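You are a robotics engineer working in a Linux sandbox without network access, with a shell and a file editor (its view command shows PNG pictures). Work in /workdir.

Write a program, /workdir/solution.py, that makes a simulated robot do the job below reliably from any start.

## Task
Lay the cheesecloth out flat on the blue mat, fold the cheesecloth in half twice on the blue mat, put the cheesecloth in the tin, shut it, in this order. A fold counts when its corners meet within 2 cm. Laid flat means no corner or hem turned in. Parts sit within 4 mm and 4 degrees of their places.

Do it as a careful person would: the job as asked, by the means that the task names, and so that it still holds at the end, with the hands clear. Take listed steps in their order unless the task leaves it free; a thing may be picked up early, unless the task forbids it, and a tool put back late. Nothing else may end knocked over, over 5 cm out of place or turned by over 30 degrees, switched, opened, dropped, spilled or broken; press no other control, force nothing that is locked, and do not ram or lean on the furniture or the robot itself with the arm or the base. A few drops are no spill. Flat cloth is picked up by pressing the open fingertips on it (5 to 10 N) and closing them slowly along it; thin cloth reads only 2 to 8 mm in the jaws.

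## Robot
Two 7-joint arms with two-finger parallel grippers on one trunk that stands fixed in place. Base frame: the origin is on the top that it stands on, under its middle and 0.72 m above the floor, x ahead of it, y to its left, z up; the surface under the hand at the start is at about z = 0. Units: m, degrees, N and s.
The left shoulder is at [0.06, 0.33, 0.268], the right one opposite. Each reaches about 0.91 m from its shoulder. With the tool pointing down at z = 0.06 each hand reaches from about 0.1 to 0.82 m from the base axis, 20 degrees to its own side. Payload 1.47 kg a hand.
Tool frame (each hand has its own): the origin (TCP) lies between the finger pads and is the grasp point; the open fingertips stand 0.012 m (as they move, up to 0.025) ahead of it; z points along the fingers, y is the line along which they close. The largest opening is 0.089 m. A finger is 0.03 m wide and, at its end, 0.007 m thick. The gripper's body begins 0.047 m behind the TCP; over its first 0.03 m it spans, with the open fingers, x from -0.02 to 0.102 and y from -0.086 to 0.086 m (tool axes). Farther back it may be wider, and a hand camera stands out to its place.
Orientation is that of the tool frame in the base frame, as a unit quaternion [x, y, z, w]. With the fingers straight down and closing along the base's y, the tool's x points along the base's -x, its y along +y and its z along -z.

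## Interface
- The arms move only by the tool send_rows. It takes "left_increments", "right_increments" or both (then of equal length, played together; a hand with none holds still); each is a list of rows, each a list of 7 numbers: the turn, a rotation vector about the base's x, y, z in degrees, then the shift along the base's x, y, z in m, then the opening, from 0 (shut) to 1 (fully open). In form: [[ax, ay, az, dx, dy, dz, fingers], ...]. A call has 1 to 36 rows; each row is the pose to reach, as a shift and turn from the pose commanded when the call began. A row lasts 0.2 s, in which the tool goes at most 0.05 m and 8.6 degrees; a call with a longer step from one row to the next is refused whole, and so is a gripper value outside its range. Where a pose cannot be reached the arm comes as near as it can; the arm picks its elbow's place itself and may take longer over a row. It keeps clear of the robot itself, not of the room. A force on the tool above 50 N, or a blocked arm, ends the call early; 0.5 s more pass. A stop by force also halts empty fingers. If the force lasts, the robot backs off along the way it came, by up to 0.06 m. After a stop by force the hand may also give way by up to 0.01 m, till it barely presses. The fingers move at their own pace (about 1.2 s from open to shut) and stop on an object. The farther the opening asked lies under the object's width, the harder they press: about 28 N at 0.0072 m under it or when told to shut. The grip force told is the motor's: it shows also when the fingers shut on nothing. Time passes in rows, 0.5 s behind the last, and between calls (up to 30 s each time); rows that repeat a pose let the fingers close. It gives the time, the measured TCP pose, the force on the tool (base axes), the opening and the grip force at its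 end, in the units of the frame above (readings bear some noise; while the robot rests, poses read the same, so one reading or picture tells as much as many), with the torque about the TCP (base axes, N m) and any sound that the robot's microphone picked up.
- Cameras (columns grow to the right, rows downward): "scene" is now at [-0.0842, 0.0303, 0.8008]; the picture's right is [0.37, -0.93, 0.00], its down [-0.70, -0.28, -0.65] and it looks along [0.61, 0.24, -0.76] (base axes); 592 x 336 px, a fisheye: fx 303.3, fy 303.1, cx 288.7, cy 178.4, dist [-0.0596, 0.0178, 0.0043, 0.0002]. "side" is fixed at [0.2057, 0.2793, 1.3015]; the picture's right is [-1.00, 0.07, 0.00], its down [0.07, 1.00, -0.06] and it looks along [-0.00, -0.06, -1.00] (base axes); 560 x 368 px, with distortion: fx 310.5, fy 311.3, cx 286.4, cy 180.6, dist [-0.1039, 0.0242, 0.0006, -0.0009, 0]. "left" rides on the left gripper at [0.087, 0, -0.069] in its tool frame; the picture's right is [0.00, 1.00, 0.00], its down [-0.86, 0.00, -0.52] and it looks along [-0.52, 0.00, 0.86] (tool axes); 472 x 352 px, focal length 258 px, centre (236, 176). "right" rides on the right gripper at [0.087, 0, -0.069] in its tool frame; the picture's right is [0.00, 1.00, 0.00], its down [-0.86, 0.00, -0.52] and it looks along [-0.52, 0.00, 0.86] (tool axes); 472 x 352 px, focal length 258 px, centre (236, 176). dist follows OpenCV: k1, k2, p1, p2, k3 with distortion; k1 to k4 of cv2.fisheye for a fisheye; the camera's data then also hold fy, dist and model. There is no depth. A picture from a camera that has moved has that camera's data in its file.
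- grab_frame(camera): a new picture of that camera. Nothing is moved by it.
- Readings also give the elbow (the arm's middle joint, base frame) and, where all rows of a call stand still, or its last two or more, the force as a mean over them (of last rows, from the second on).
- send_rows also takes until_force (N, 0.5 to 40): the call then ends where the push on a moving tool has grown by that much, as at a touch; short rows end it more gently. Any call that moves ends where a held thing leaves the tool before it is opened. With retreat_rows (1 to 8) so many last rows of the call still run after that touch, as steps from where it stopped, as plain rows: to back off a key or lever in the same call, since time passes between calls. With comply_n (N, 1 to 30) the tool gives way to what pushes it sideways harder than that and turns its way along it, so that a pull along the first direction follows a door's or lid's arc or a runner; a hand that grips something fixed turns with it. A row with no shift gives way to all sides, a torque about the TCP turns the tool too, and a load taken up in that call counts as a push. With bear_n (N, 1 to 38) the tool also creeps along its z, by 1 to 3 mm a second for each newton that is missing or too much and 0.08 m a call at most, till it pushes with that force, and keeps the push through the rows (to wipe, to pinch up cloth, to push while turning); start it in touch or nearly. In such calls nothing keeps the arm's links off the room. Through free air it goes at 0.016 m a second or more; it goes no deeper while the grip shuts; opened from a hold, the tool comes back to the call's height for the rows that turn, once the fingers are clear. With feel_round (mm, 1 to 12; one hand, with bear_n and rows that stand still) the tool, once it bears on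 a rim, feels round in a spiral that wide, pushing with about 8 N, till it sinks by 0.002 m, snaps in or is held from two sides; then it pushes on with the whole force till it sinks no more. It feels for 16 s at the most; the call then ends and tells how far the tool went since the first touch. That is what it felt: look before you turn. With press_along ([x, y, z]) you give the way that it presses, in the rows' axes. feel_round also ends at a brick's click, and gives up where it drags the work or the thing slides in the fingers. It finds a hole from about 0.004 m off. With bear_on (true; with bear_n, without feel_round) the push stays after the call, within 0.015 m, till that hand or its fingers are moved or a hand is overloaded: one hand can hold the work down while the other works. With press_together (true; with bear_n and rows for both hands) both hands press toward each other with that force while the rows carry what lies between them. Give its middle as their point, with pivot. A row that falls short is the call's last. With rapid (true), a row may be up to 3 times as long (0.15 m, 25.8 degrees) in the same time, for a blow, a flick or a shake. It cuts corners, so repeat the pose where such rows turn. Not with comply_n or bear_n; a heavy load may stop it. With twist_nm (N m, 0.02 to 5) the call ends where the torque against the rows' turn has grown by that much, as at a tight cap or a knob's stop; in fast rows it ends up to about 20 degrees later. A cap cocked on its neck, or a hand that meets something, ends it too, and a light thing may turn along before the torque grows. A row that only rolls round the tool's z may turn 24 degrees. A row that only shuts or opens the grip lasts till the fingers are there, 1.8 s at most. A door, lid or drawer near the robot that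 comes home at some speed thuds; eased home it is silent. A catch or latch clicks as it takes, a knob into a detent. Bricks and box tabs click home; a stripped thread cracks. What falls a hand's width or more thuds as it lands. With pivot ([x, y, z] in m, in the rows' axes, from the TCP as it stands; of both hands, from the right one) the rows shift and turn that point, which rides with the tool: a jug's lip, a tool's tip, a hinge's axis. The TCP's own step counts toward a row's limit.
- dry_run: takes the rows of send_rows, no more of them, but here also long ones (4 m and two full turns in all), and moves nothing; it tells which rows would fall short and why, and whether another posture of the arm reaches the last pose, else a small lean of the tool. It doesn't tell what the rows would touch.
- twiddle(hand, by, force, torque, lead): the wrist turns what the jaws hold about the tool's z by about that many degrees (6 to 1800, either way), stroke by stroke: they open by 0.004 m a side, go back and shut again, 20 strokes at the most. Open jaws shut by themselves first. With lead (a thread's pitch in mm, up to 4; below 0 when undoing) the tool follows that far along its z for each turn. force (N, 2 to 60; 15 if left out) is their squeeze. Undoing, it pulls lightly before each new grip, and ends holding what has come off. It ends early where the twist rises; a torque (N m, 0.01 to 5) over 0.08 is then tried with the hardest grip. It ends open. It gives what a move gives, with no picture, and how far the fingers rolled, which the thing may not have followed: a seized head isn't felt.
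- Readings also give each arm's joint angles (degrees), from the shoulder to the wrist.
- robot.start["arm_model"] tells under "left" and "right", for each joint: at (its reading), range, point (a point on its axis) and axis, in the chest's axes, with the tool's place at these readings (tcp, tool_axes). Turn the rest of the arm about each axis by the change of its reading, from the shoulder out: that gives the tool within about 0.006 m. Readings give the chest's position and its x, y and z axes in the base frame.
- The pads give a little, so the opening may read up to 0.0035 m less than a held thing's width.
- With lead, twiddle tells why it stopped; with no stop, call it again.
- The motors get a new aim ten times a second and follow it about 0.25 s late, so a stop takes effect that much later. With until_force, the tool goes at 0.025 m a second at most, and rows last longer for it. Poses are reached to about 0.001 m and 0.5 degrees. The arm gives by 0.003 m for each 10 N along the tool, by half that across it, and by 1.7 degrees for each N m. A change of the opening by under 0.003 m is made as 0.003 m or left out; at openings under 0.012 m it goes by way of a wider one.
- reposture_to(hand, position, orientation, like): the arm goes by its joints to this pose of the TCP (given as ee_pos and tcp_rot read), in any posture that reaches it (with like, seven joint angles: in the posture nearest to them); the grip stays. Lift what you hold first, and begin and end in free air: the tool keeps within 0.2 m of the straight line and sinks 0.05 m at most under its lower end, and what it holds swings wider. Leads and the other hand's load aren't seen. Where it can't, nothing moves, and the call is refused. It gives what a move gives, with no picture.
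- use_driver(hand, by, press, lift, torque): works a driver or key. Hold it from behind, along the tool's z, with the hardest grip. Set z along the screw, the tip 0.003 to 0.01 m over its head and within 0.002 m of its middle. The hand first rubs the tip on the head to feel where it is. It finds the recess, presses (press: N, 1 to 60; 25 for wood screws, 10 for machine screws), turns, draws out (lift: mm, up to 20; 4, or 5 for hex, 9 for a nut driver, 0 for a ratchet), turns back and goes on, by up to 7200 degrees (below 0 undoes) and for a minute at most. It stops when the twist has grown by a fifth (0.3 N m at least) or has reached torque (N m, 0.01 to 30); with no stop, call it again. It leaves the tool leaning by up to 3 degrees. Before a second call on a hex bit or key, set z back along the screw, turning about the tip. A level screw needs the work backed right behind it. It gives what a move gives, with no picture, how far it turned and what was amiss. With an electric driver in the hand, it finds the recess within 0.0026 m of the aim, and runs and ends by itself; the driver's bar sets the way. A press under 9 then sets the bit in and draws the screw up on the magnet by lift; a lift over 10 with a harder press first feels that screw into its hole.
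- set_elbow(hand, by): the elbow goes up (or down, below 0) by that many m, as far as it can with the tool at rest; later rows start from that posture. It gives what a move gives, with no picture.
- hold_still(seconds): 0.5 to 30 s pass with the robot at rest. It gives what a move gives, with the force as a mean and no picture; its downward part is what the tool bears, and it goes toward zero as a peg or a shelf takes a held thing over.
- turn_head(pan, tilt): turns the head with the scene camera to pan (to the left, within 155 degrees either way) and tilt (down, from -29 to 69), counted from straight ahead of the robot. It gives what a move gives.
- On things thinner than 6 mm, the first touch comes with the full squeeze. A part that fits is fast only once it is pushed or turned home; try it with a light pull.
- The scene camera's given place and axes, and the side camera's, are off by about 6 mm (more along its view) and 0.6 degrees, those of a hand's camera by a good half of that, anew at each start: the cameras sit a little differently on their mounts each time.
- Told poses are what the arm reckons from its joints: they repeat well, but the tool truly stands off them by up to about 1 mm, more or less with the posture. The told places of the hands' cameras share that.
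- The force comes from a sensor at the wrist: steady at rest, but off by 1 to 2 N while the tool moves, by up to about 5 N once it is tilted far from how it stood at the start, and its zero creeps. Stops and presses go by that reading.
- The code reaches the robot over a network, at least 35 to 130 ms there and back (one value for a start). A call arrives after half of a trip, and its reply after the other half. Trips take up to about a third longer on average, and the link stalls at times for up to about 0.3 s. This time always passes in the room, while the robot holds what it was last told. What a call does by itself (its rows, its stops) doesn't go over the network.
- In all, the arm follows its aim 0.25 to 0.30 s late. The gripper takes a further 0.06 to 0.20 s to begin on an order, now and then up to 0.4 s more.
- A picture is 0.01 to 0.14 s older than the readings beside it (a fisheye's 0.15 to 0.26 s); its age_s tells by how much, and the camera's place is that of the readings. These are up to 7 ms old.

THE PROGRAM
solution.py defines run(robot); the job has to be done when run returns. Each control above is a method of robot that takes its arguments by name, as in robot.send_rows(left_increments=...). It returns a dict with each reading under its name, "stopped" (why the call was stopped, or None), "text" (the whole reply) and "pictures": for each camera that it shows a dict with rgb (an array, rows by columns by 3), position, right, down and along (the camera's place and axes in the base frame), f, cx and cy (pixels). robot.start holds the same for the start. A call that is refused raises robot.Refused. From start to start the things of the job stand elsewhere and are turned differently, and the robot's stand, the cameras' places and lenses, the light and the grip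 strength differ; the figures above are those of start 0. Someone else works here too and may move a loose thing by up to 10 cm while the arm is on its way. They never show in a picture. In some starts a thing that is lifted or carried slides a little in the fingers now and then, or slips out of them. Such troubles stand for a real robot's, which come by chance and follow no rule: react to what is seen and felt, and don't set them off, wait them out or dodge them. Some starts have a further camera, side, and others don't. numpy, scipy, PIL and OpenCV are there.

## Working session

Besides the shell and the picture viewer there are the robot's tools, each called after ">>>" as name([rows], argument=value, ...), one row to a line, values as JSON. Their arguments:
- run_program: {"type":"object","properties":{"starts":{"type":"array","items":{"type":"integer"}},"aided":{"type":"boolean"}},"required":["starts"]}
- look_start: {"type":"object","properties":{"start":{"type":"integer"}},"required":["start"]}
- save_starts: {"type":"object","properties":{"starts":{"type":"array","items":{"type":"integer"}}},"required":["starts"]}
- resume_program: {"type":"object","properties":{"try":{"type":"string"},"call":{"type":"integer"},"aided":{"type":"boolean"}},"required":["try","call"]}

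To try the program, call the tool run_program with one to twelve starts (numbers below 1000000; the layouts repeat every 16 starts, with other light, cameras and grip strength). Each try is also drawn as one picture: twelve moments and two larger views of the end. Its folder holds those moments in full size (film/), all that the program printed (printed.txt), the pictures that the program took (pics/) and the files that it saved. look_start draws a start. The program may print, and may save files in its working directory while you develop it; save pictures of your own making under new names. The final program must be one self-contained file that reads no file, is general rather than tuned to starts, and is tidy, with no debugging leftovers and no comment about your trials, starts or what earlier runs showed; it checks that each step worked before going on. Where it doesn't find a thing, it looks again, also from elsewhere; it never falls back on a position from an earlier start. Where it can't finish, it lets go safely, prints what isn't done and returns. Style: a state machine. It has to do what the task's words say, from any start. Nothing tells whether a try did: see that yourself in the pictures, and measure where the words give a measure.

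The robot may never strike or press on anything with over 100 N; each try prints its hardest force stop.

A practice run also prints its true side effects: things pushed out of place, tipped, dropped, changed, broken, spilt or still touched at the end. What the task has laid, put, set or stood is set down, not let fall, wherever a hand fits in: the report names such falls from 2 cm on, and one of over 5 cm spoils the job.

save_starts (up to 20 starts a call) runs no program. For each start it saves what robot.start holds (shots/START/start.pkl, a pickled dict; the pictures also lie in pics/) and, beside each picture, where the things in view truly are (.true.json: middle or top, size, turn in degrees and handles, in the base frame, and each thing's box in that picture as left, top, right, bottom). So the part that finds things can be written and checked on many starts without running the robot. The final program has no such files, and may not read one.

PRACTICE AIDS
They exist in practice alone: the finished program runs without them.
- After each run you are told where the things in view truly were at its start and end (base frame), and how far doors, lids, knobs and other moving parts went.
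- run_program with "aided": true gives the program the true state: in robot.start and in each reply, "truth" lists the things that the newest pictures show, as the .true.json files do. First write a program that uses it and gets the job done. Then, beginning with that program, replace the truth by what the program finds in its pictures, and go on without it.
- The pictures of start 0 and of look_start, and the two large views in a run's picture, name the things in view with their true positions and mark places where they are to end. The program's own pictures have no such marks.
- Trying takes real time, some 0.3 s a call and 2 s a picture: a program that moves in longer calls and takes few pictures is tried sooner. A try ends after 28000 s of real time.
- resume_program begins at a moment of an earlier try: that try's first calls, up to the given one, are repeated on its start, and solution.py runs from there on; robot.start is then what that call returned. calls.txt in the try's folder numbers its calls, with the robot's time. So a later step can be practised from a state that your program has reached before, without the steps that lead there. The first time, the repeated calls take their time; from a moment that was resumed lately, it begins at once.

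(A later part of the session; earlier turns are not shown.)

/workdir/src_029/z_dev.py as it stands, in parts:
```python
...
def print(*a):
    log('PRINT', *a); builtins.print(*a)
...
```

View /tmp/m1.png

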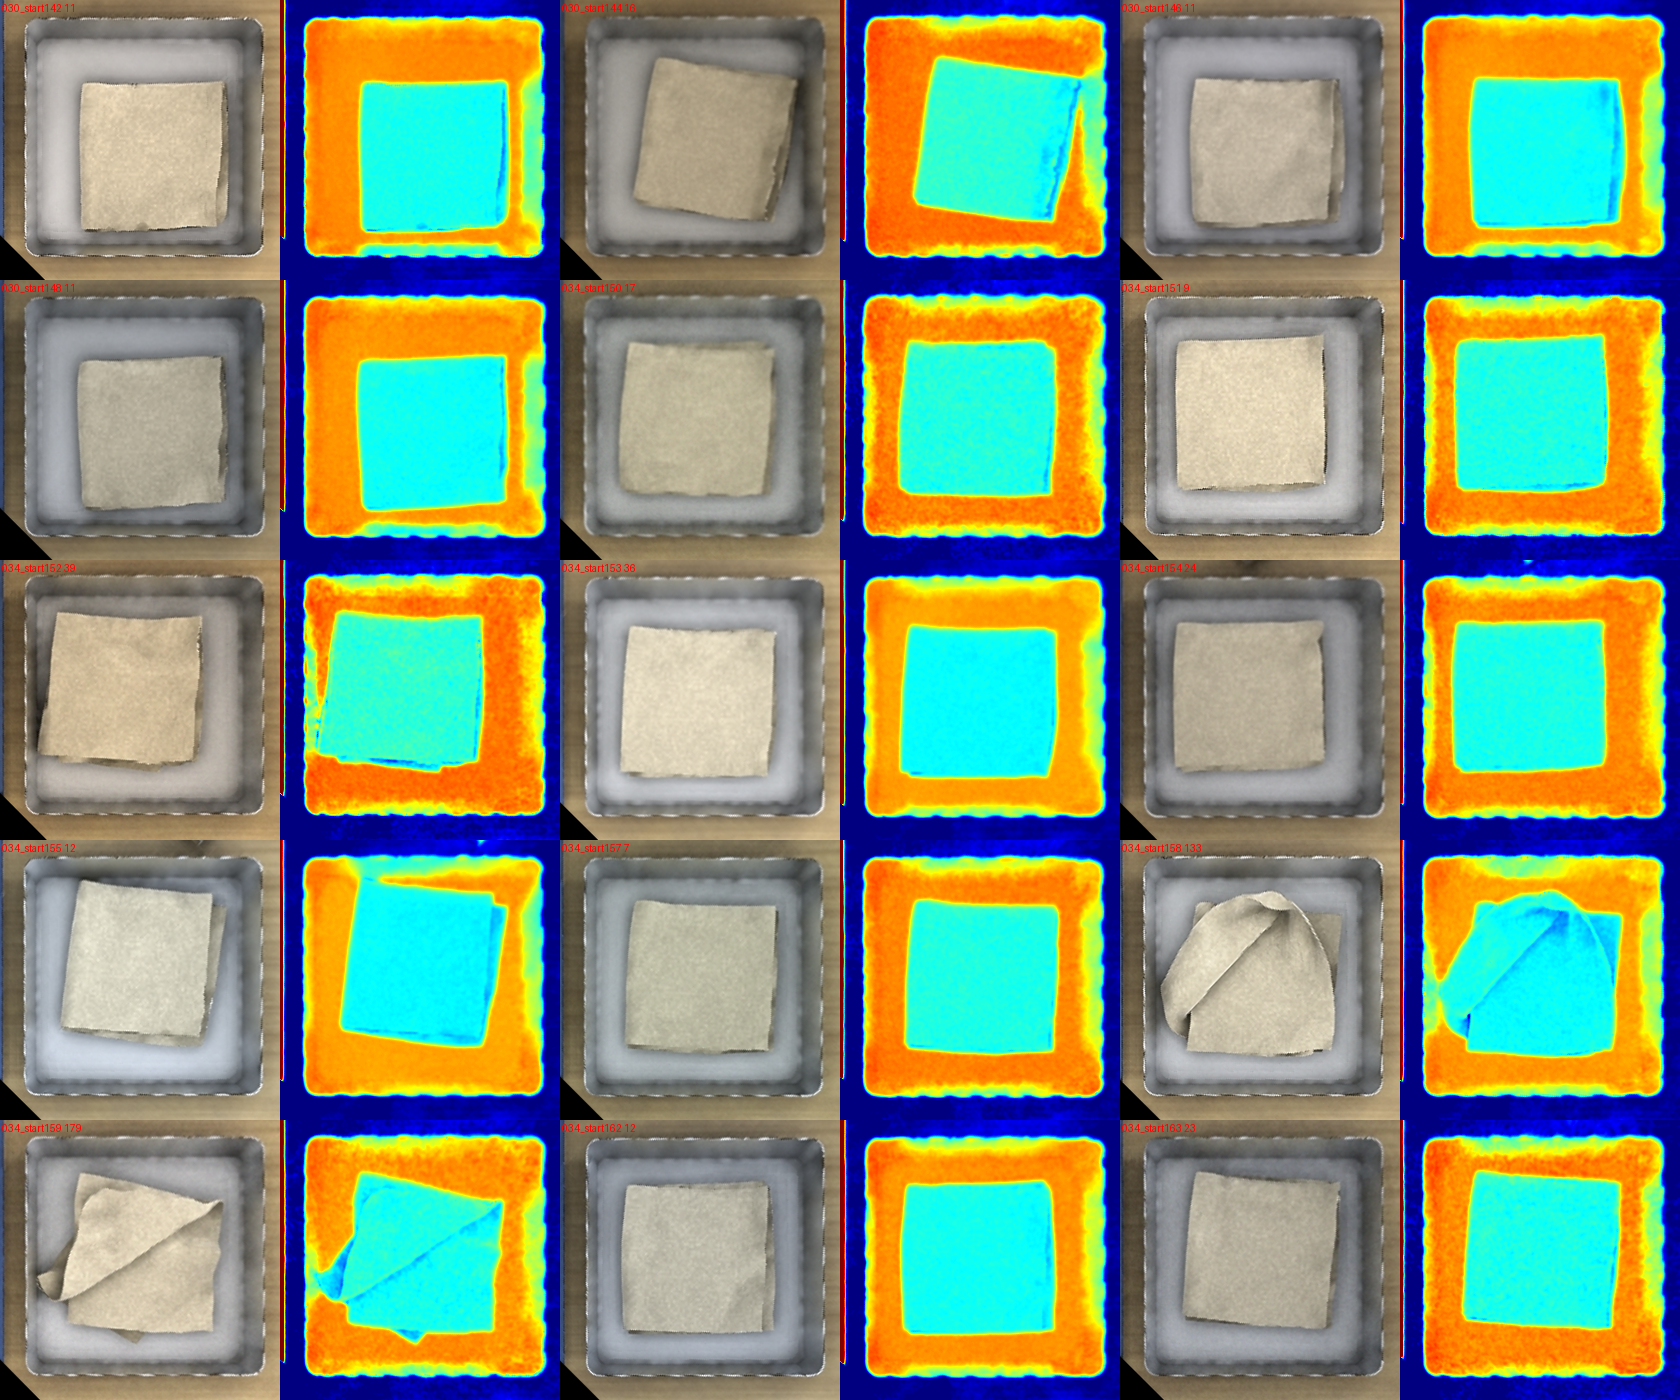

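```bash
cd /workdir; python3 dev/seq.py runs/030_* | cut -c1-300; for s in 142 144 146 148; do echo == $s; grep -E "pic .* (stow|land|freed|check_stowed|assess)" runs/030_start$s/log.txt | tail -9 | python3 -c "
import sys,re,numpy as np
for l in sys.stdin:
    m=re.match(r'([\d.]+) pic (\d+) (\w+) own (\[\[.*\]\])',l)
    if m:
        c=np.array(eval(m[4])); D=c[:,None]-c
        print(m[1],m[3],c[0],((c[1:]-c[0])*1e3).round().astype(int).tolist(),'2D %.0f 3D %.0f'%(np.linalg.norm(D[...,:2],axis=2).max()*1e3,np.linalg.norm(D,axis=2).max()*1e3))
"; done; ls runs/030_start142; cat runs/030_start142/printed.txt | tail -5
```

```text
030_start142 
   H@21 p28 d T p32 s343 hv S p28 L@46 s213 [12:open 0.99] F1@58 p28/28 s279 [13:5,7] F2@75 sc92 sc64 [17:23] ST@94 sc41 !a layer was missed! [23:18] ST@110 sc43 cs [30:11] lid@130 shut
030_start143 
   H@21 p20 d T p27 s331 d T p27 s361 hv S p32 L@60 s213 [13:open 1.0] F1@71 p27/27 s280 [14:5,10] F2@88 sc32 sc20 [18:28] !the cloth does not lie as it! 
   H@110 p44 d T p40 s282 d T p27 s287 d T p27 s334 d T p72 s317 d T p27 s317 !no two opposite corners were! !lay the cloth out flat, fold!
030_start144 
   H@21 p28 d T p28 s364 hv S p24 L@46 s213 [12:open 1.0] F1@56 p28/28 s281 [13:5,9] F2@74 sc80 sc60 [17:17] ST@93 sc48 cs [24:16] !the packet does not lie fold! 
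   H@121 p0 !the heap was missed! !lay the cloth out flat, fold!
030_start146 
   H@21 p29 d T p32 s335 d T p29 s337 d T p29 s360 hv S p29 L@73 s212 [14:open 0.99] F1@84 p29/29 s283 [15:7,12] F2@101 sc43 sc43 [19:28] ST@120 sc40 !a layer was missed! [25:14] ST@136 sc43 cs [32:11] lid@156 shut
030_start148 
   H@21 p29 d T p29 s352 hv S p29 L@46 s212 [12:open 1.0] F1@56 p24/29 s278 [13:6,10] F2@74 sc55 sc44 [17:14] ST@93 sc44 !a layer was missed! [23:11] ST@109 sc44 cs [30:11] lid@130 shut
030_start150 
   H@23 p29 d T p24 !the right arm cannot go stra! 
   H@44 p72 d T p36 s335 d T p24 s329 d T p19 s360 hv S p29 L@99 s181 !the hands do not hold the en! !lay the cloth out flat, fold!
== 142
222.3 assess [0.468 0.261 0.004] [[-5, -16, 2], [0, -6, 9], [0, -18, 28]] 2D 18 3D 33
224.8 stow [0.468 0.261 0.004] [[-5, -16, 2], [0, -6, 9], [0, -18, 28]] 2D 18 3D 33
227.2 stow [0.468 0.261 0.004] [[-5, -16, 2], [0, -6, 9], [0, -18, 28]] 2D 18 3D 33
233.7 stow [0.406 0.209 0.057] [[7, -8, 3], [2, -1, 9], [8, -6, 30]] 2D 11 3D 32
240.2 stow [0.332 0.423 0.26 ] [[8, -8, 2], [3, -2, 9], [11, -7, 30]] 2D 13 3D 33
245.6 land [0.454 0.545 0.018] [[7, -8, 3], [1, -2, 10], [6, -9, 31]] 2D 11 3D 33
247.5 freed [0.47  0.561 0.018] [[6, -6, 0], [2, -1, 10], [1, -14, 28]] 2D 14 3D 31
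252.3 check_stowed [0.482 0.573 0.005] [[3, -4, 1], [2, -1, 6], [4, -10, 19]] 2D 11 3D 22
252.3 check_stowed [0.482 0.573 0.005] [[3, -4, 1], [2, -1, 6], [4, -10, 19]] 2D 11 3D 22
== 144
211.9 stow [0.328 0.475 0.255] [[5, -5, 0], [8, -8, 28], [9, -11, 30]] 2D 14 3D 33
217.3 land [0.45  0.597 0.013] [[5, -6, 0], [8, -9, 28], [8, -11, 31]] 2D 14 3D 34
219.2 freed [0.466 0.609 0.016] [[7, 1, -7], [12, -7, 16], [12, -10, 14]] 2D 16 3D 25
222.4 check_stowed [0.466 0.61  0.016] [[8, 1, -7], [15, -3, 13], [13, -10, 13]] 2D 16 3D 23
222.4 check_stowed [0.466 0.61  0.016] [[8, 1, -7], [15, -3, 13], [13, -10, 13]] 2D 16 3D 23
228.6 assess [0.466 0.61  0.016] [[8, 1, -7], [15, -3, 13], [13, -10, 13]] 2D 16 3D 23
230.6 assess [0.466 0.61  0.016] [[8, 1, -7], [15, -3, 13], [13, -10, 13]] 2D 16 3D 23
233.3 assess [0.466 0.61  0.016] [[8, 1, -7], [15, -3, 13], [13, -10, 13]] 2D 16 3D 23
235.7 assess [0.466 0.61  0.016] [[8, 1, -7], [15, -3, 13], [13, -10, 13]] 2D 16 3D 23
== 146
282.5 assess [0.453 0.407 0.013] [[11, -8, -3], [11, -6, 17], [8, -12, 14]] 2D 14 3D 21
285.4 stow [0.453 0.407 0.013] [[11, -8, -3], [11, -6, 17], [8, -12, 14]] 2D 14 3D 21
288.6 stow [0.453 0.407 0.013] [[11, -8, -3], [11, -6, 17], [8, -12, 14]] 2D 14 3D 21
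294.4 stow [0.402 0.352 0.059] [[10, -8, 6], [6, 0, 26], [9, -5, 27]] 2D 13 3D 29
300.6 stow [0.28  0.521 0.26 ] [[9, -9, 6], [3, -3, 27], [5, -8, 27]] 2D 13 3D 29
305.9 land [0.401 0.643 0.019] [[9, -9, 6], [3, -3, 27], [6, -9, 27]] 2D 13 3D 29
307.7 freed [0.419 0.66  0.023] [[9, -10, 2], [4, -9, 22], [4, -12, 15]] 2D 13 3D 24
312.7 check_stowed [0.427 0.666 0.005] [[5, -7, 10], [3, -4, 29], [2, -11, 22]] 2D 11 3D 29
312.7 check_stowed [0.427 0.666 0.005] [[5, -7, 10], [3, -4, 29], [2, -11, 22]] 2D 11 3D 29
== 148
214.2 assess [0.469 0.369 0.004] [[-2, -7, 7], [4, -7, 25], [2, -11, 26]] 2D 11 3D 28
216.6 stow [0.469 0.369 0.004] [[-2, -7, 7], [4, -7, 25], [2, -11, 26]] 2D 11 3D 28
219.5 stow [0.469 0.369 0.004] [[-2, -7, 7], [4, -7, 25], [2, -11, 26]] 2D 11 3D 28
225.5 stow [0.404 0.319 0.053] [[4, -3, 11], [7, -3, 33], [7, -5, 37]] 2D 9 3D 38
231.9 stow [0.328 0.524 0.256] [[3, -4, 11], [3, -5, 33], [3, -8, 37]] 2D 9 3D 38
237.3 land [0.45  0.647 0.014] [[3, -4, 12], [3, -5, 34], [3, -8, 38]] 2D 9 3D 39
239.2 freed [0.471 0.667 0.006] [[-3, -6, 17], [1, -9, 35], [3, -11, 35]] 2D 11 3D 37
243.8 check_stowed [0.474 0.673 0.005] [[1, -6, 9], [6, -4, 23], [7, -9, 23]] 2D 11 3D 26
243.8 check_stowed [0.474 0.673 0.005] [[1, -6, 9], [6, -4, 23], [7, -9, 23]] 2D 11 3D 26
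calls.txt
film
film.png
log.txt
moves.txt
p001_survey_right.pkl
p002_survey_right.pkl
p003_survey_right.pkl
p004_survey_right.pkl
p005_survey_left.pkl
p006_survey_left.pkl
p007_survey_left.pkl
p008_survey_left.pkl
p009_assess_right.pkl
p010_take_trailing_corner_left.pkl
p011_take_side_corner_left.pkl
p012_assess_right.pkl
p013_assess_left.pkl
p014_fold_twice_left.pkl
p015_fold_twice_left.pkl
p016_fold_twice_left.pkl
p017_assess_left.pkl
p018_stow_left.pkl
p019_stow_left.pkl
p020_stow_left.pkl
p021_land_left.pkl
p022_freed_left.pkl
p023_assess_left.pkl
p024_stow_left.pkl
p025_stow_left.pkl
p026_stow_left.pkl
p027_stow_left.pkl
p028_land_left.pkl
p029_freed_left.pkl
p030_check_stowed_left.pkl
p031_check_stowed_left.pkl
p032_take_lid_left.pkl
p033_take_lid_left.pkl
p034_check_shut_left.pkl
pics
printed.txt
solution.py
stow: a layer was missed
The cloth lies folded in the shut tin.
['check_shut'] 744
```

```bash
cd /workdir/src; for f in x3 x5 x8 x9 x10; do echo "=== $f"; cut -c1-210 $f.py | grep -vE "^\s*$" | head -60; done | head -230
```

```text
=== x3
def park(job, hand):
    b = job.body
    b.go(hand, Pose.tips_at([0.38, 0.55, 0.2], -150) if hand == 'left' else Pose.tips_at([0.40, -0.22, 0.2], -200))
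def scoop(job, hand, edge, inward, take, clear, thick, force=7):
    b = job.body
    width = take + clear
    tilt = math.degrees(math.asin(thick / (width + 0.007)))
    place = edge + inward * (take - width / 2)
    yaw = min((wrist_yaw(hand, place, heading(inward) + t) for t in (90, -90)), key=lambda y: abs(y + 180))
    pose = Pose.tips_at([*place, MAT_TOP + thick + 0.003], yaw, inward * tilt)
    b.go(hand, pose.moved(0.05 * UP), width / JAW)
    b.move({hand: pose}, speed=0.1)
    job.dev('poised', hand)
    n = max(4, round(width / 0.004))
    shares = [0, 0, *np.linspace(0, 1, n + 1)[1:], 1, 1]
    b.call('send_rows', bear_n=force, **{hand + '_increments': [[0, 0, 0, *(inward * width / 2 * s).tolist(), 0, width / JAW * (1 - s)] for s in shares]})
    b.grip[hand] = 0.0
    b.move({hand: b.pose(hand).moved(0.03 * UP)})
    print('scoop', take, clear, thick, 'gap', b.gap(hand))
    job.dev('scooped', hand)
    return yaw
def ends(job):
    o = own(job.body)[:, :2]; o = o[np.argsort(o[:, 1])]
    return o[:2].mean(0), o[2:].mean(0)
def fold2(job):
    b = job.body
    c = job.see_cloth('left', np.array(truth(b, 'cheesecloth')['centre'][:2]), 0.36, [-180])
    R, L = ends(job); w = direction(L - R); u = np.array([w[1], -w[0]])
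    o = own(b)[:, :2]; size = length(L - R)
    R = R + w * ((o - R) @ w).min()
    take, pitch, top = job.par[:3]
    yaw = scoop(job, 'left', R - u * 0.073, w, take, 0.005, 0.0034)
    S = b.pose('left').tips[:2]; reach = size - 2 * take
    P = lambda t, z, p: Pose.tips_at([*(S + w * reach * t), z], yaw, -w * p)
    job.carry({'left': P(0.2, top * 0.75, 0)}, {'left': P(0.5, top, pitch / 3)}, speed=0.1, wait=1)
    job.dev('mid', 'left')
    o2 = own(b)[:, :2]; L2 = o2[np.argsort(((o - L) ** 2).sum(1))[:2]].mean(0)
    E = L2 - u * 0.073 - w * take
    Q = lambda d, z, p: body_pose(b, [*(E - w * d), z], yaw, -w * p)
    job.carry({'left': Q(0.05, top * 0.7, pitch * 0.7)}, {'left': Q(0.012, 0.04, pitch)}, {'left': Q(0.0, 0.018, pitch)}, speed=0.08, wait=1)
    job.dev('land', 'left')
    job.let_go(['left'], 0.45)
    job.w, job.u = w, u
    job.cloth = job.see_cloth('left', E - w * 0.05, 0.28, [-180])
    o = own(b); print('corners', (o - o.mean(0))[:, :2].round(3).tolist())
    return 'stow'
def body_pose(b, place, yaw, lean):
    for k in range(0, 40, 5):
        p = Pose.tips_at(place, yaw, lean - k * unit(azimuth('left', place)))
        if b.sound(b.model['left'].upright(p), 0.3): return p
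    raise Setback('no pose')
def stow(job):
    b = job.body; c = job.cloth; w, u = job.w, job.u
    rel = c.edge - c.middle; band = np.abs(rel @ u) < 0.02
    E1 = c.middle + w * (rel[band] @ w).min()
    take = job.par[3]
    yaw = scoop(job, 'left', E1, w, take, 0.008, 0.0065)
    S = b.pose('left').tips[:2]; drop = 0.15 - take
    job.carry({'left': body_pose(b, [*(S + w * 0.04), 0.10], yaw, 0 * w)}, {'left': body_pose(b, [*(S + w * 0.10), drop + 0.08], yaw, 0 * w)}, speed=0.1, wait=2)
    job.dev('hung', 'left'); job.dev('hung', 'scene')
=== x5
SETS = [(0.030, 7, 4, 1), (0.030, 15, 3, 1), (0.021, 15, 4, 1), (0.040, 10, 3, 1), (0.030, 10, 4, 0.5), (0.021, 7, 10, 1), (0.025, 15, 0, 1), (0.03, 7, 8, 1)]
def scoop(self, hand, edge, inward, take, layers):
    body = self.body; take, force, tilt, anchor = (take, *JOB[0].par[1:]); width = take + 0.006; thickness = 0.0018 + 0.0008 * layers
    if layers == 4: tilt = math.degrees(math.asin(0.0045 / (take + 0.007)))
    yaw = self.jaw_yaw(hand, edge, inward, -150)
    astride = lambda edge: Pose.tips_at([*(edge + inward * (take - width / 2)), MAT_TOP + thickness + 0.003], yaw, inward * tilt)
    body.hover({hand: astride(edge)}, width / JAW)
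    cloth = self.scene.cloth(hand, self.scene.camera(hand))
    pose = astride(cloth.rim(edge, -inward))
    body.move({hand: [pose.moved(0.03 * UP), pose]}, speed=0.1)
    shares = [0, 0, 0, *(s for s in np.linspace(0, 1, max(5, round(width / 0.004)) + 1)[1:-1] if width * (1 - s) > 0.0125), 1, 1, 1]
    body.call('send_rows', bear_n=force, **{hand + '_increments': [[0, 0, 0, *(inward * anchor * width / 2 * s).tolist(), 0, float(width / JAW * (1 - s))] for s in shares]})
    body.grip[hand] = 0.0
    self.down, self.width = body.pose(hand), width
    body.move({hand: self.down.moved(0.045 * UP + np.r_[inward * 0.012, 0])})
    o = np.array(truth(body, 'cheesecloth')['own_corners']) if False else None
    snap('scooped', hand)
    o = np.array(truth(body, 'cheesecloth')['own_corners']); o = o[np.argsort(np.linalg.norm(o[:, :2] - edge, axis=1))[:2]]
    log('TEST', layers, (take, force, round(tilt), anchor), 'gap', body.gap(hand), 'z', self.down.tips[2].round(4), 'corners in', ((o[:, :2] - edge) @ inward).round(3), 'up', o[:, 2])
Fingers.scoop = scoop
_fold_twice = Job.fold_twice
def fold_twice(self):
    k = ORDER.index(start_no()); body = self.body
    for i in range(4):
        self.par = SETS[(k * 4 + i + (k // 2) * 3) % 8]
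        box = self.cloth.box(); along = unit(90 + wrap(box.yaw - 90, 180))
        try:
            self.fingers.scoop('left', self.cloth.rim(box.middle + [0.02 if i % 2 else -0.005, 0], along), -along, self.par[0], 2)
            body.move({'left': self.fingers.down.moved(0.003 * UP)}, speed=0.1)
            self.fingers.rub({'left': along * self.fingers.width * 0.5}, 0.0, self.fingers.width / JAW, 4)
            body.withdraw(['left'])
        except Setback as e: log('TESTFAIL', e); self.free_hands()
    self.cloth = self.find_cloth()
    self.par = SETS[[0, 1, 2, 3, 4, 7][k]]; self.take2 = self.par[0]
    _fold_twice(self)
    self.cloth = self.find_cloth()
    self.par = (0, 10, 0, 1)
    return self.stow
Job.fold_twice = fold_twice
ORDER = [6, 7, 2, 3, 4, 5]
def setup(job):
    job.MOST_SETBACKS = 2
    job.take4, job.side4 = [(0.03, 0), (0.04, 0), (0.03, 90), (0.035, 0), (0.04, 90), (0.025, 0)][ORDER.index(start_no())]
hook(Fingers, 'let_go', before=lambda s, hands, *a: STATE[0] in ('fold_twice', 'stow') and snap('land', 'left'))
hook(Job, 'carry_lid', before=lambda s, *a: snap('lidheld', 'left'), after=lambda s, r, *a: (log('     lid touch', s.body.pose('left').tips, s.lid_hold), snap('lidon', 'left')))
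hook(Job, 'let_lid_go', before=lambda s, *a: log('     lid let go', s.body.pose('left').tips))
=== x8
exec(open('/workdir/src/z_resume.py').read())
def setup(job): pass
def own(tag, pic=True):
    job = JOB[0]
    if pic: snap(tag, 'left')
    c = np.array(truth(job.body, 'cheesecloth')['own_corners']); p = job.body.pose('left').tips
    log('RES', tag, 'hand', p[1:].round(3), 'free', c[0], c[1], 'diff', ((c[1] - c[0]) * 1e3).round(), 'held', ((c[3] - c[2]) * 1e3).round(), job.body.gap('left'), job.body.gap('right'))
def _run(robot):
    job = self = resumed(robot, '021'); job.stage = FOLDED_ONCE; STATE[0] = 'x'
    job.cloth = job.scene.cloth('left', job.scene.camera('left'))
    body, fingers, scene, cloth, box = self.body, self.fingers, self.scene, self.cloth, self.cloth.box()
    along = unit(90 + wrap(box.yaw - 90, 180))
    ahead, end = unit(heading(along) - 90), cloth.rim(box.middle, -along)
    far, near = (cloth.rim(end + 0.03 * along, side) - 0.03 * along for side in (ahead, -ahead))
    spots = {'left': Spot(cloth.rim(far - 0.02 * ahead, -along), along, -180, 90),
             'right': Spot(cloth.rim(near + 0.012 * ahead, -along), along, 0, 90)}
    body.go('left', body.eased('left', [*(far + 0.2 * along), 0.1], -180))
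    down = fingers.scoop(spots, STRIP_TAKE, {'left': 4 * along, 'right': 3 * along + 14 * ahead})
    start, beside = down['left'].tips[:2], (down['right'].tips - down['left'].tips)[:2] @ ahead
    def at(place, z, pitch=-12, turn=0.0):
        side, left = unit(turn), unit(turn + 90)
        return {'left': Pose.tips_at([*place, z], turn - 180, pitch * left - 6 * side),
                'right': Pose.tips_at([*(place + beside * side), z + 0.002], turn, 7 * left + 14 * side)}
    fingers.carry(at(start + 0.005 * along, 0.025, 0, heading(ahead)), at(start + 0.04 * along, 0.07, -4), speed=0.1)
    own('peek', False); own('peek')
    x, y = min(scene.mat_high[0], 0.47) - 0.035, scene.mat_low[1]
    def go(*pts, **k):
        fingers.carry(*(at((x, y + p[0]), *p[1:]) for p in pts), **{'speed': 0.1, **k}); own(str(pts[-1][:2]))
    go((0.1, 0.2), (0.0, 0.29), (-0.02, 0.3), speed=0.12, wait=3)
    go((0.02, 0.27), (0.12, 0.2))
    go((0.22, 0.11, -18))
    go((0.285, 0.04, -22))
    go((0.25, 0.07, -20), (0.18, 0.095, -14))
    go((0.12, 0.08, -6))
    go((0.075, 0.045, -6), (0.055, 0.02, -6))
    log('RES second')
    go((0.1, 0.1), (0.1, 0.2), (0.0, 0.29), (-0.02, 0.3), speed=0.12, wait=3)
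    go((0.02, 0.27), (0.12, 0.2), (0.22, 0.11, -18), (0.26, 0.07, -20))
    go((0.19, 0.105, -14), (0.12, 0.085, -6), speed=0.18)
    go((0.075, 0.045, -6), (0.055, 0.02, -6), speed=0.15)
    os.system('grep RES log.txt >> printed.txt')
=== x9
exec(open('/workdir/src/z_resume.py').read())
RUN = int(re.search(r'/(\d+)_start', os.getcwd()).group(1))
def setup(job): pass
def own(tag, pic=False):
    job = JOB[0]
    if pic: snap(tag, 'left')
    c = np.array(truth(job.body, 'cheesecloth')['own_corners']); p = job.body.pose('left').tips
    log('RES', tag, 'hand', p.round(3), c[0], ((c[1:] - c[0]) * 1e3).round().astype(int).tolist(), job.body.gap('left'), job.body.gap('right'), job.body.now['left_ft_force'][2], job.body.now['left_ft_torque'])
def _run(robot):
    job = self = resumed(robot, '021'); job.stage = FOLDED_ONCE; STATE[0] = 'x'
    job.cloth = job.scene.cloth('left', job.scene.camera('left'))
    body, fingers, scene, cloth, box = self.body, self.fingers, self.scene, self.cloth, self.cloth.box()
    take, tilt = [(0.04, 3.5), (0.05, 3), (0.06, 2.6)][RUN % 3]
    log('RES', take, tilt)
    along = unit(90 + wrap(box.yaw - 90, 180))
    ahead, end = unit(heading(along) - 90), cloth.rim(box.middle, -along)
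    far, near = (cloth.rim(end + 0.03 * along, side) - 0.03 * along for side in (ahead, -ahead))
    spots = {'left': Spot(cloth.rim(far - 0.017 * ahead, -along), along, -180, 90),
             'right': Spot(cloth.rim(near + 0.012 * ahead, -along), along, 0, 90)}
    body.go('left', body.eased('left', [*(far + 0.2 * along), 0.1], -180))
    down = fingers.scoop(spots, take, {'left': tilt * along, 'right': tilt * along + 14 * ahead})
    start, beside = down['left'].tips[:2], (down['right'].tips - down['left'].tips)[:2] @ ahead * ahead
    def at(place, z, left_pitch, right_pitch, opening=0):
        poses = {'left': Pose.tips_at([*place, z], down['left'].yaw, left_pitch * along - 4 * ahead),
                'right': Pose.tips_at([*(place + beside), z + 0.005], down['right'].yaw, right_pitch * along + 13 * ahead)}
        for h, pose in poses.items():
            side = pose.rot.apply([0, 1, 0]); poses[h] = pose.moved(side * np.sign(side[:2] @ along) * opening * JAW / 2)
        return poses
    left_end = cloth.rim(box.middle, along)
    target = cloth.rim(cloth.rim(left_end - 0.025 * along, ahead) - 0.017 * ahead, along)
    fingers.carry(at(start + 0.005 * along, 0.025, 0, 4), at(start + 0.05 * along, 0.06, -3, 6), speed=0.1); own('peek')
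    fingers.carry(at((start + target - take * along) / 2, 0.085, -10, 8), at(target - (take + 0.05) * along, 0.07, -12, 12), speed=0.1); own('over')
    land = target - (take + 0.004) * along
    fingers.carry(at(land - 0.01 * along, 0.04, -8, 14), at(land, 0.014, 0, 15), speed=0.08, wait=1); own('land', True)
    ops = [0.12, 0.24, 0.36, 0.45, 0.45]
    body.play({h: [at(land, 0.014, 4 * o / 0.45, 15 + 5 * o / 0.45, o)[h] for o in ops] for h in HANDS}, dict.fromkeys(HANDS, ops)); own('open', True)
    for k in (-0.02, -0.005, 0.012):
        body.move(at(target + k * along, 0.012, 4, 22, 0.45), speed=0.04); own('sweep%d' % (k * 1e3), k != -0.005)
    body.move(at(target, 0.06, 0, 22, 0.45)); own('up', True)
    body.move({'right': body.pose('right').moved([0, -0.25, 0.04])}, may_lean=True)
    job.stage = FOLDED_TWICE; job.cloth_at = target + [-0.05, -0.07]
    job.find_cloth(); own('end')
=== x10
exec(open('/workdir/src/z_exp.py').read())
def _run(robot):
    job = self = resumed(robot, '030'); job.stage = FOLDED_TWICE; STATE[0] = 'x'
    job.cloth = job.scene.cloth('left', job.scene.camera('left'))
    body, fingers, scene, cloth, box = self.body, self.fingers, self.scene, self.cloth, self.cloth.box()
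    tin = Box(np.array(truth(body, 'tin', 'centre')['centre'][:2]), 0, TIN_SIDE, TIN_SIDE)
    own('start')
    yaw = wrap(box.yaw, 90); V = RUN % 3
    def put(here, out, diagonal, drop, end):
        def raised(back, z): return {'left': body.eased('left', [*(here.tips[:2] - out * back), z], here.yaw)}
        def over_tin(offset, z): return {'left': body.eased('left', [*(tin.middle + diagonal * offset), z], here.yaw + wrap(heading(diagonal) - heading(out)), spare=0.4)}
        fingers.carry(raised(0.005, 0.025), raised(0.04, 0.06), speed=0.1); own('peek', True)
        fingers.carry(raised(0.1, drop + 0.08), speed=0.1)
        first = end - drop - 0.003
        fingers.carry(over_tin(first, drop + 0.08), speed=0.12, wait=3); own('hang', True)
        fingers.carry(over_tin(first, drop + 0.025), over_tin(first + 0.04, drop - 0.025), over_tin(end - 0.047, 0.075), over_tin(end - 0.012, 0.04), over_tin(end, 0.014), speed=0.08, wait=1)
        own('land', True)
        fingers.unscoop(['left'], diagonal, 0.35); own('freed')
        body.withdraw(['left']); own('end')
        scene.look('left', tin.middle, 0.28, [-180]); own('look', True)
    if V == 1:
        out = unit(yaw - 135); log('RES fold corner')
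        down = fingers.scoop({'left': Spot(cloth.rim(box.corner_toward(out), out), -out, -225, 0)}, 2); own('scooped')
        put(down['left'], out, unit(-135), 0.175, 0.066)
    elif V == 2:
        log('RES long press, far edge')
        out, left = unit(yaw), unit(yaw + 90)
        tip = cloth.by_corner(cloth.rim(box.middle, left), left, out, 0.015) - 0.008 * left
        pose = Pose.tips_at([*tip, 0.014], -180)
        body.hover({'left': pose}, 0.0); body.move({'left': pose})
        body.call('send_rows', left_increments=[[0] * 7] * 8, bear_n=10, bear_on=True); own('pressed')
        body.call('hold_still', seconds=30); own('pressed30')
        body.move({'left': pose.moved(0.04 * UP)}); own('up')
        body.call('hold_still', seconds=30); own('rest30')
        spot = cloth.by_corner(cloth.rim(box.middle, out), out, left, 0.035)
        down = fingers.scoop({'left': Spot(spot, -out, -270, 0)}, 3); own('scooped', True)
```

```bash
cd /workdir; grep -hE "^PRINT" runs/0[123]*/log.txt | sed -e 's/\[[-0-9. ]*\]//' | sort | uniq -c | sort -rn | head -50; grep -lE "PRINT (recover|give_up):" runs/0[123]*/log.txt; grep -h -B3 -A3 "PRINT take_trailing_corner: the right arm" runs/030_start150/log.txt | cut -c1-200; grep -n "" runs/030_start150/moves.txt | sed -n 30,40p | cut -c1-260
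```

```text
     35 PRINT assess: the cloth does not lie as it should
     30 PRINT Not done: lay the cloth out flat, fold it once, fold it again, put it in the tin, shut the tin
     14 PRINT The cloth lies folded in the shut tin.
     10 PRINT stow: a layer was missed
      8 PRINT survey: the mat is not in sight
      7 PRINT check_stowed: the packet does not lie folded in the tin
      6 PRINT stow: a layer was left lying
      5 PRINT take_heap: the heap was missed
      4 PRINT lay: the hands do not hold the ends of one hem
      3 PRINT smooth: the right hand fell short of 
      3 PRINT Not done: fold it once, fold it again, put it in the tin, shut the tin
      2 PRINT recover: the hands would come too near each other
      2 PRINT fold_once: reposture_to was refused: it found no way there; nothing moved
      2 PRINT draw_out: the right arm cannot go straight to 
      2 PRINT ['check_stowed'] 931
      2 PRINT Not done: shut the tin
      1 PRINT take_trailing_corner: the right arm cannot go straight to 
      1 PRINT take_trailing_corner: the left hand holds no cloth
      1 PRINT take_trailing_corner: the hands would come too near each other
      1 PRINT take_trailing_corner: the corner was missed
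      1 PRINT take_trailing_corner: stopped in row 1 (left hand): the held thing left the tool; the commanded pose is now the measured one
      1 PRINT take_trailing_corner: reposture_to was refused: it found no way there; nothing moved
      1 PRINT take_trailing_corner: no two opposite corners were found
      1 PRINT take_lid: the handle was missed
      1 PRINT smooth: the left hand fell short of 
      1 PRINT shut: the lid does not go down on the tin
      1 PRINT shut: stopped in row 5 (left hand): the held thing left the tool; the commanded pose is now the measured one
      1 PRINT recover: the left hand fell short of 
      1 PRINT ody.move({h: here[h].moved(np.r_[along * k, -0.004]) for h in HANDS}, speed=0.04); own('sweep%d' % (k * 1e3), True)
      1 PRINT lay: the hands would come too near each other
      1 PRINT lay: stopped in row 14 (left hand): the force on the tool passed its limit at 66 N (the readings are from after the stop) (hand on the other arm); the commanded pose is now the measured one
      1 PRINT give_up: the right arm cannot go straight to 
      1 PRINT give_up: the hands would come too near each other
      1 PRINT fold_twice: stopped in row 4 (right hand): the held thing left the tool; the commanded pose is now the measured one
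      1 PRINT fold_twice: a layer was left lying
      1 PRINT fold_once: the right hand holds no cloth
      1 PRINT check_stowed: the tin is not in sight
      1 PRINT check_shut: the lid is not in sight
      1 PRINT ['x'] 97
      1 PRINT ['x'] 692
      1 PRINT ['x'] 653
      1 PRINT ['x'] 260
      1 PRINT ['x'] 158
      1 PRINT ['x'] 136
      1 PRINT ['x'] 134
      1 PRINT ['x'] 115
      1 PRINT ['x'] 111
      1 PRINT ['x'] 107
      1 PRINT ['x'] 100
      1 PRINT ['give_up'] 968
runs/013_start1/log.txt
runs/014_start3/log.txt
runs/018_start112/log.txt
     C([0.2891 0.0466] ang 94 out 130 run 91,103 sc 0.95)
     C([ 0.4637 -0.1249] ang 134 out -28 run 65,16 sc 0.00)
     pinch {'left': 0.0024}
PRINT take_trailing_corner: the right arm cannot go straight to [ 0.35 -0.24  0.28]
76.8 == recover (stage 0; call 37)
82.8 == assess (stage 0; call 40)
88.7 pic 12 assess own [[0.361, -0.064, 0.001], [0.36, 0.149, 0.004], [0.374, 0.009, 0.005], [0.383, -0.195, 0.001]] open 0.38 top 0.044
30:59.0 +4.3 send_rows move<carry<draw_out | r [ 0.3801 -0.2805  0.0254] -134 [ 0. -0.] g2.9 J[0, -6, 10, 159, 2, 27, -39] F[-0.2, 0.0, -0.1]
31:62.0 +3.0 reposture_to reposture<go<look<see_cloth<take_second<take_trailing_corner | l [0.3636 0.0031 0.186 ] -135 [11. 11.] g88.8 J[49, -2, 6, 122, -17, 63, 108] F[0.1, 0.3, -0.2]
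32:62.0 +0.0 grab_frame picture<camera<look<see_cloth<take_second<take_trailing_corner
33:64.1 +2.1 send_rows move<hover<pinch<take_second | l [0.3476 0.0315 0.0575] -93 [0. 0.] g40.3 J[44, 4, 2, 139, 0, 37, 133] F[-0.1, 0.1, 0.1]
34:65.4 +1.3 send_rows move<pinch<take_second<take_trailing_corner | l [0.3472 0.0314 0.0066] -93 [0. 0.] g40.3 J[50, 12, -4, 141, 1, 28, 132] F[-0.1, 0.2, 0.1]
35:73.5 +8.1 send_rows rub<pinch<take_second<take_trailing_corner | l [0.3487 0.03   0.0048] -94 [ 0. -0.] g4.3 J[50, 12, -4, 140, 2, 27, 131] F[-1.6, -0.5, 6.9]
36:74.9 +1.4 send_rows move<pinch<take_second<take_trailing_corner | l [0.3464 0.033  0.0274] -93 [-0.  0.] g2.4 J[50, 8, -4, 141, 1, 32, 132] F[0.0, -0.2, 0.1]
37:76.8 +1.9 send_rows move<carry<take_trailing_corner | l [0.3502 0.1206 0.2601] -133 [-0.  0.] g2.4 J[48, -24, -11, 130, -4, 74, 87] F[0.3, 0.3, -0.3] | r [ 0.3495 -0.1796  0.26  ] -134 [0. 0.] g2.9 J[7, -32, 17, 135, 9, 75, -28] F[-0.5, 0.2, 0.1]
38:78.8 +2.0 send_rows move<free_hands<recover | l [0.3892 0.1202 0.0305] -133 [ 0. -0.] g2.4 J[45, 4, -12, 146, 2, 30, 78] F[-0.3, 0.0, 0.2] | r [ 0.3886 -0.179   0.0305] -134 [-1.  0.] g2.9 J[4, 0, 20, 151, 1, 30, -22] F[0.1, -0.2, 0.3]
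39:81.5 +2.7 send_rows let_go<free_hands<recover | l [0.3887 0.1203 0.0301] -133 [ 0. -0.] g40.1 J[45, 4, -12, 146, 2, 30, 78] F[-0.3, -0.2, 0.1] | r [ 0.3886 -0.1789  0.0306] -134 [-0.  0.] g40.3 J[4, -1, 20, 151, 1, 30, -22] F[-0.1, -0.2, 0.2]
40:82.8 +1.3 send_rows move<withdraw<let_go<free_hands<recover | l [0.3885 0.1206 0.1205] -133 [0. 0.] g40.1 J[44, -9, -12, 141, -2, 48, 82] F[-0.1, -0.3, 0.3] | r [ 0.3882 -0.1794  0.1206] -134 [0. 0.] g40.3 J[6, -15, 19, 146, 7, 48, -27] F[0.0, 0.0, 0.2]
```

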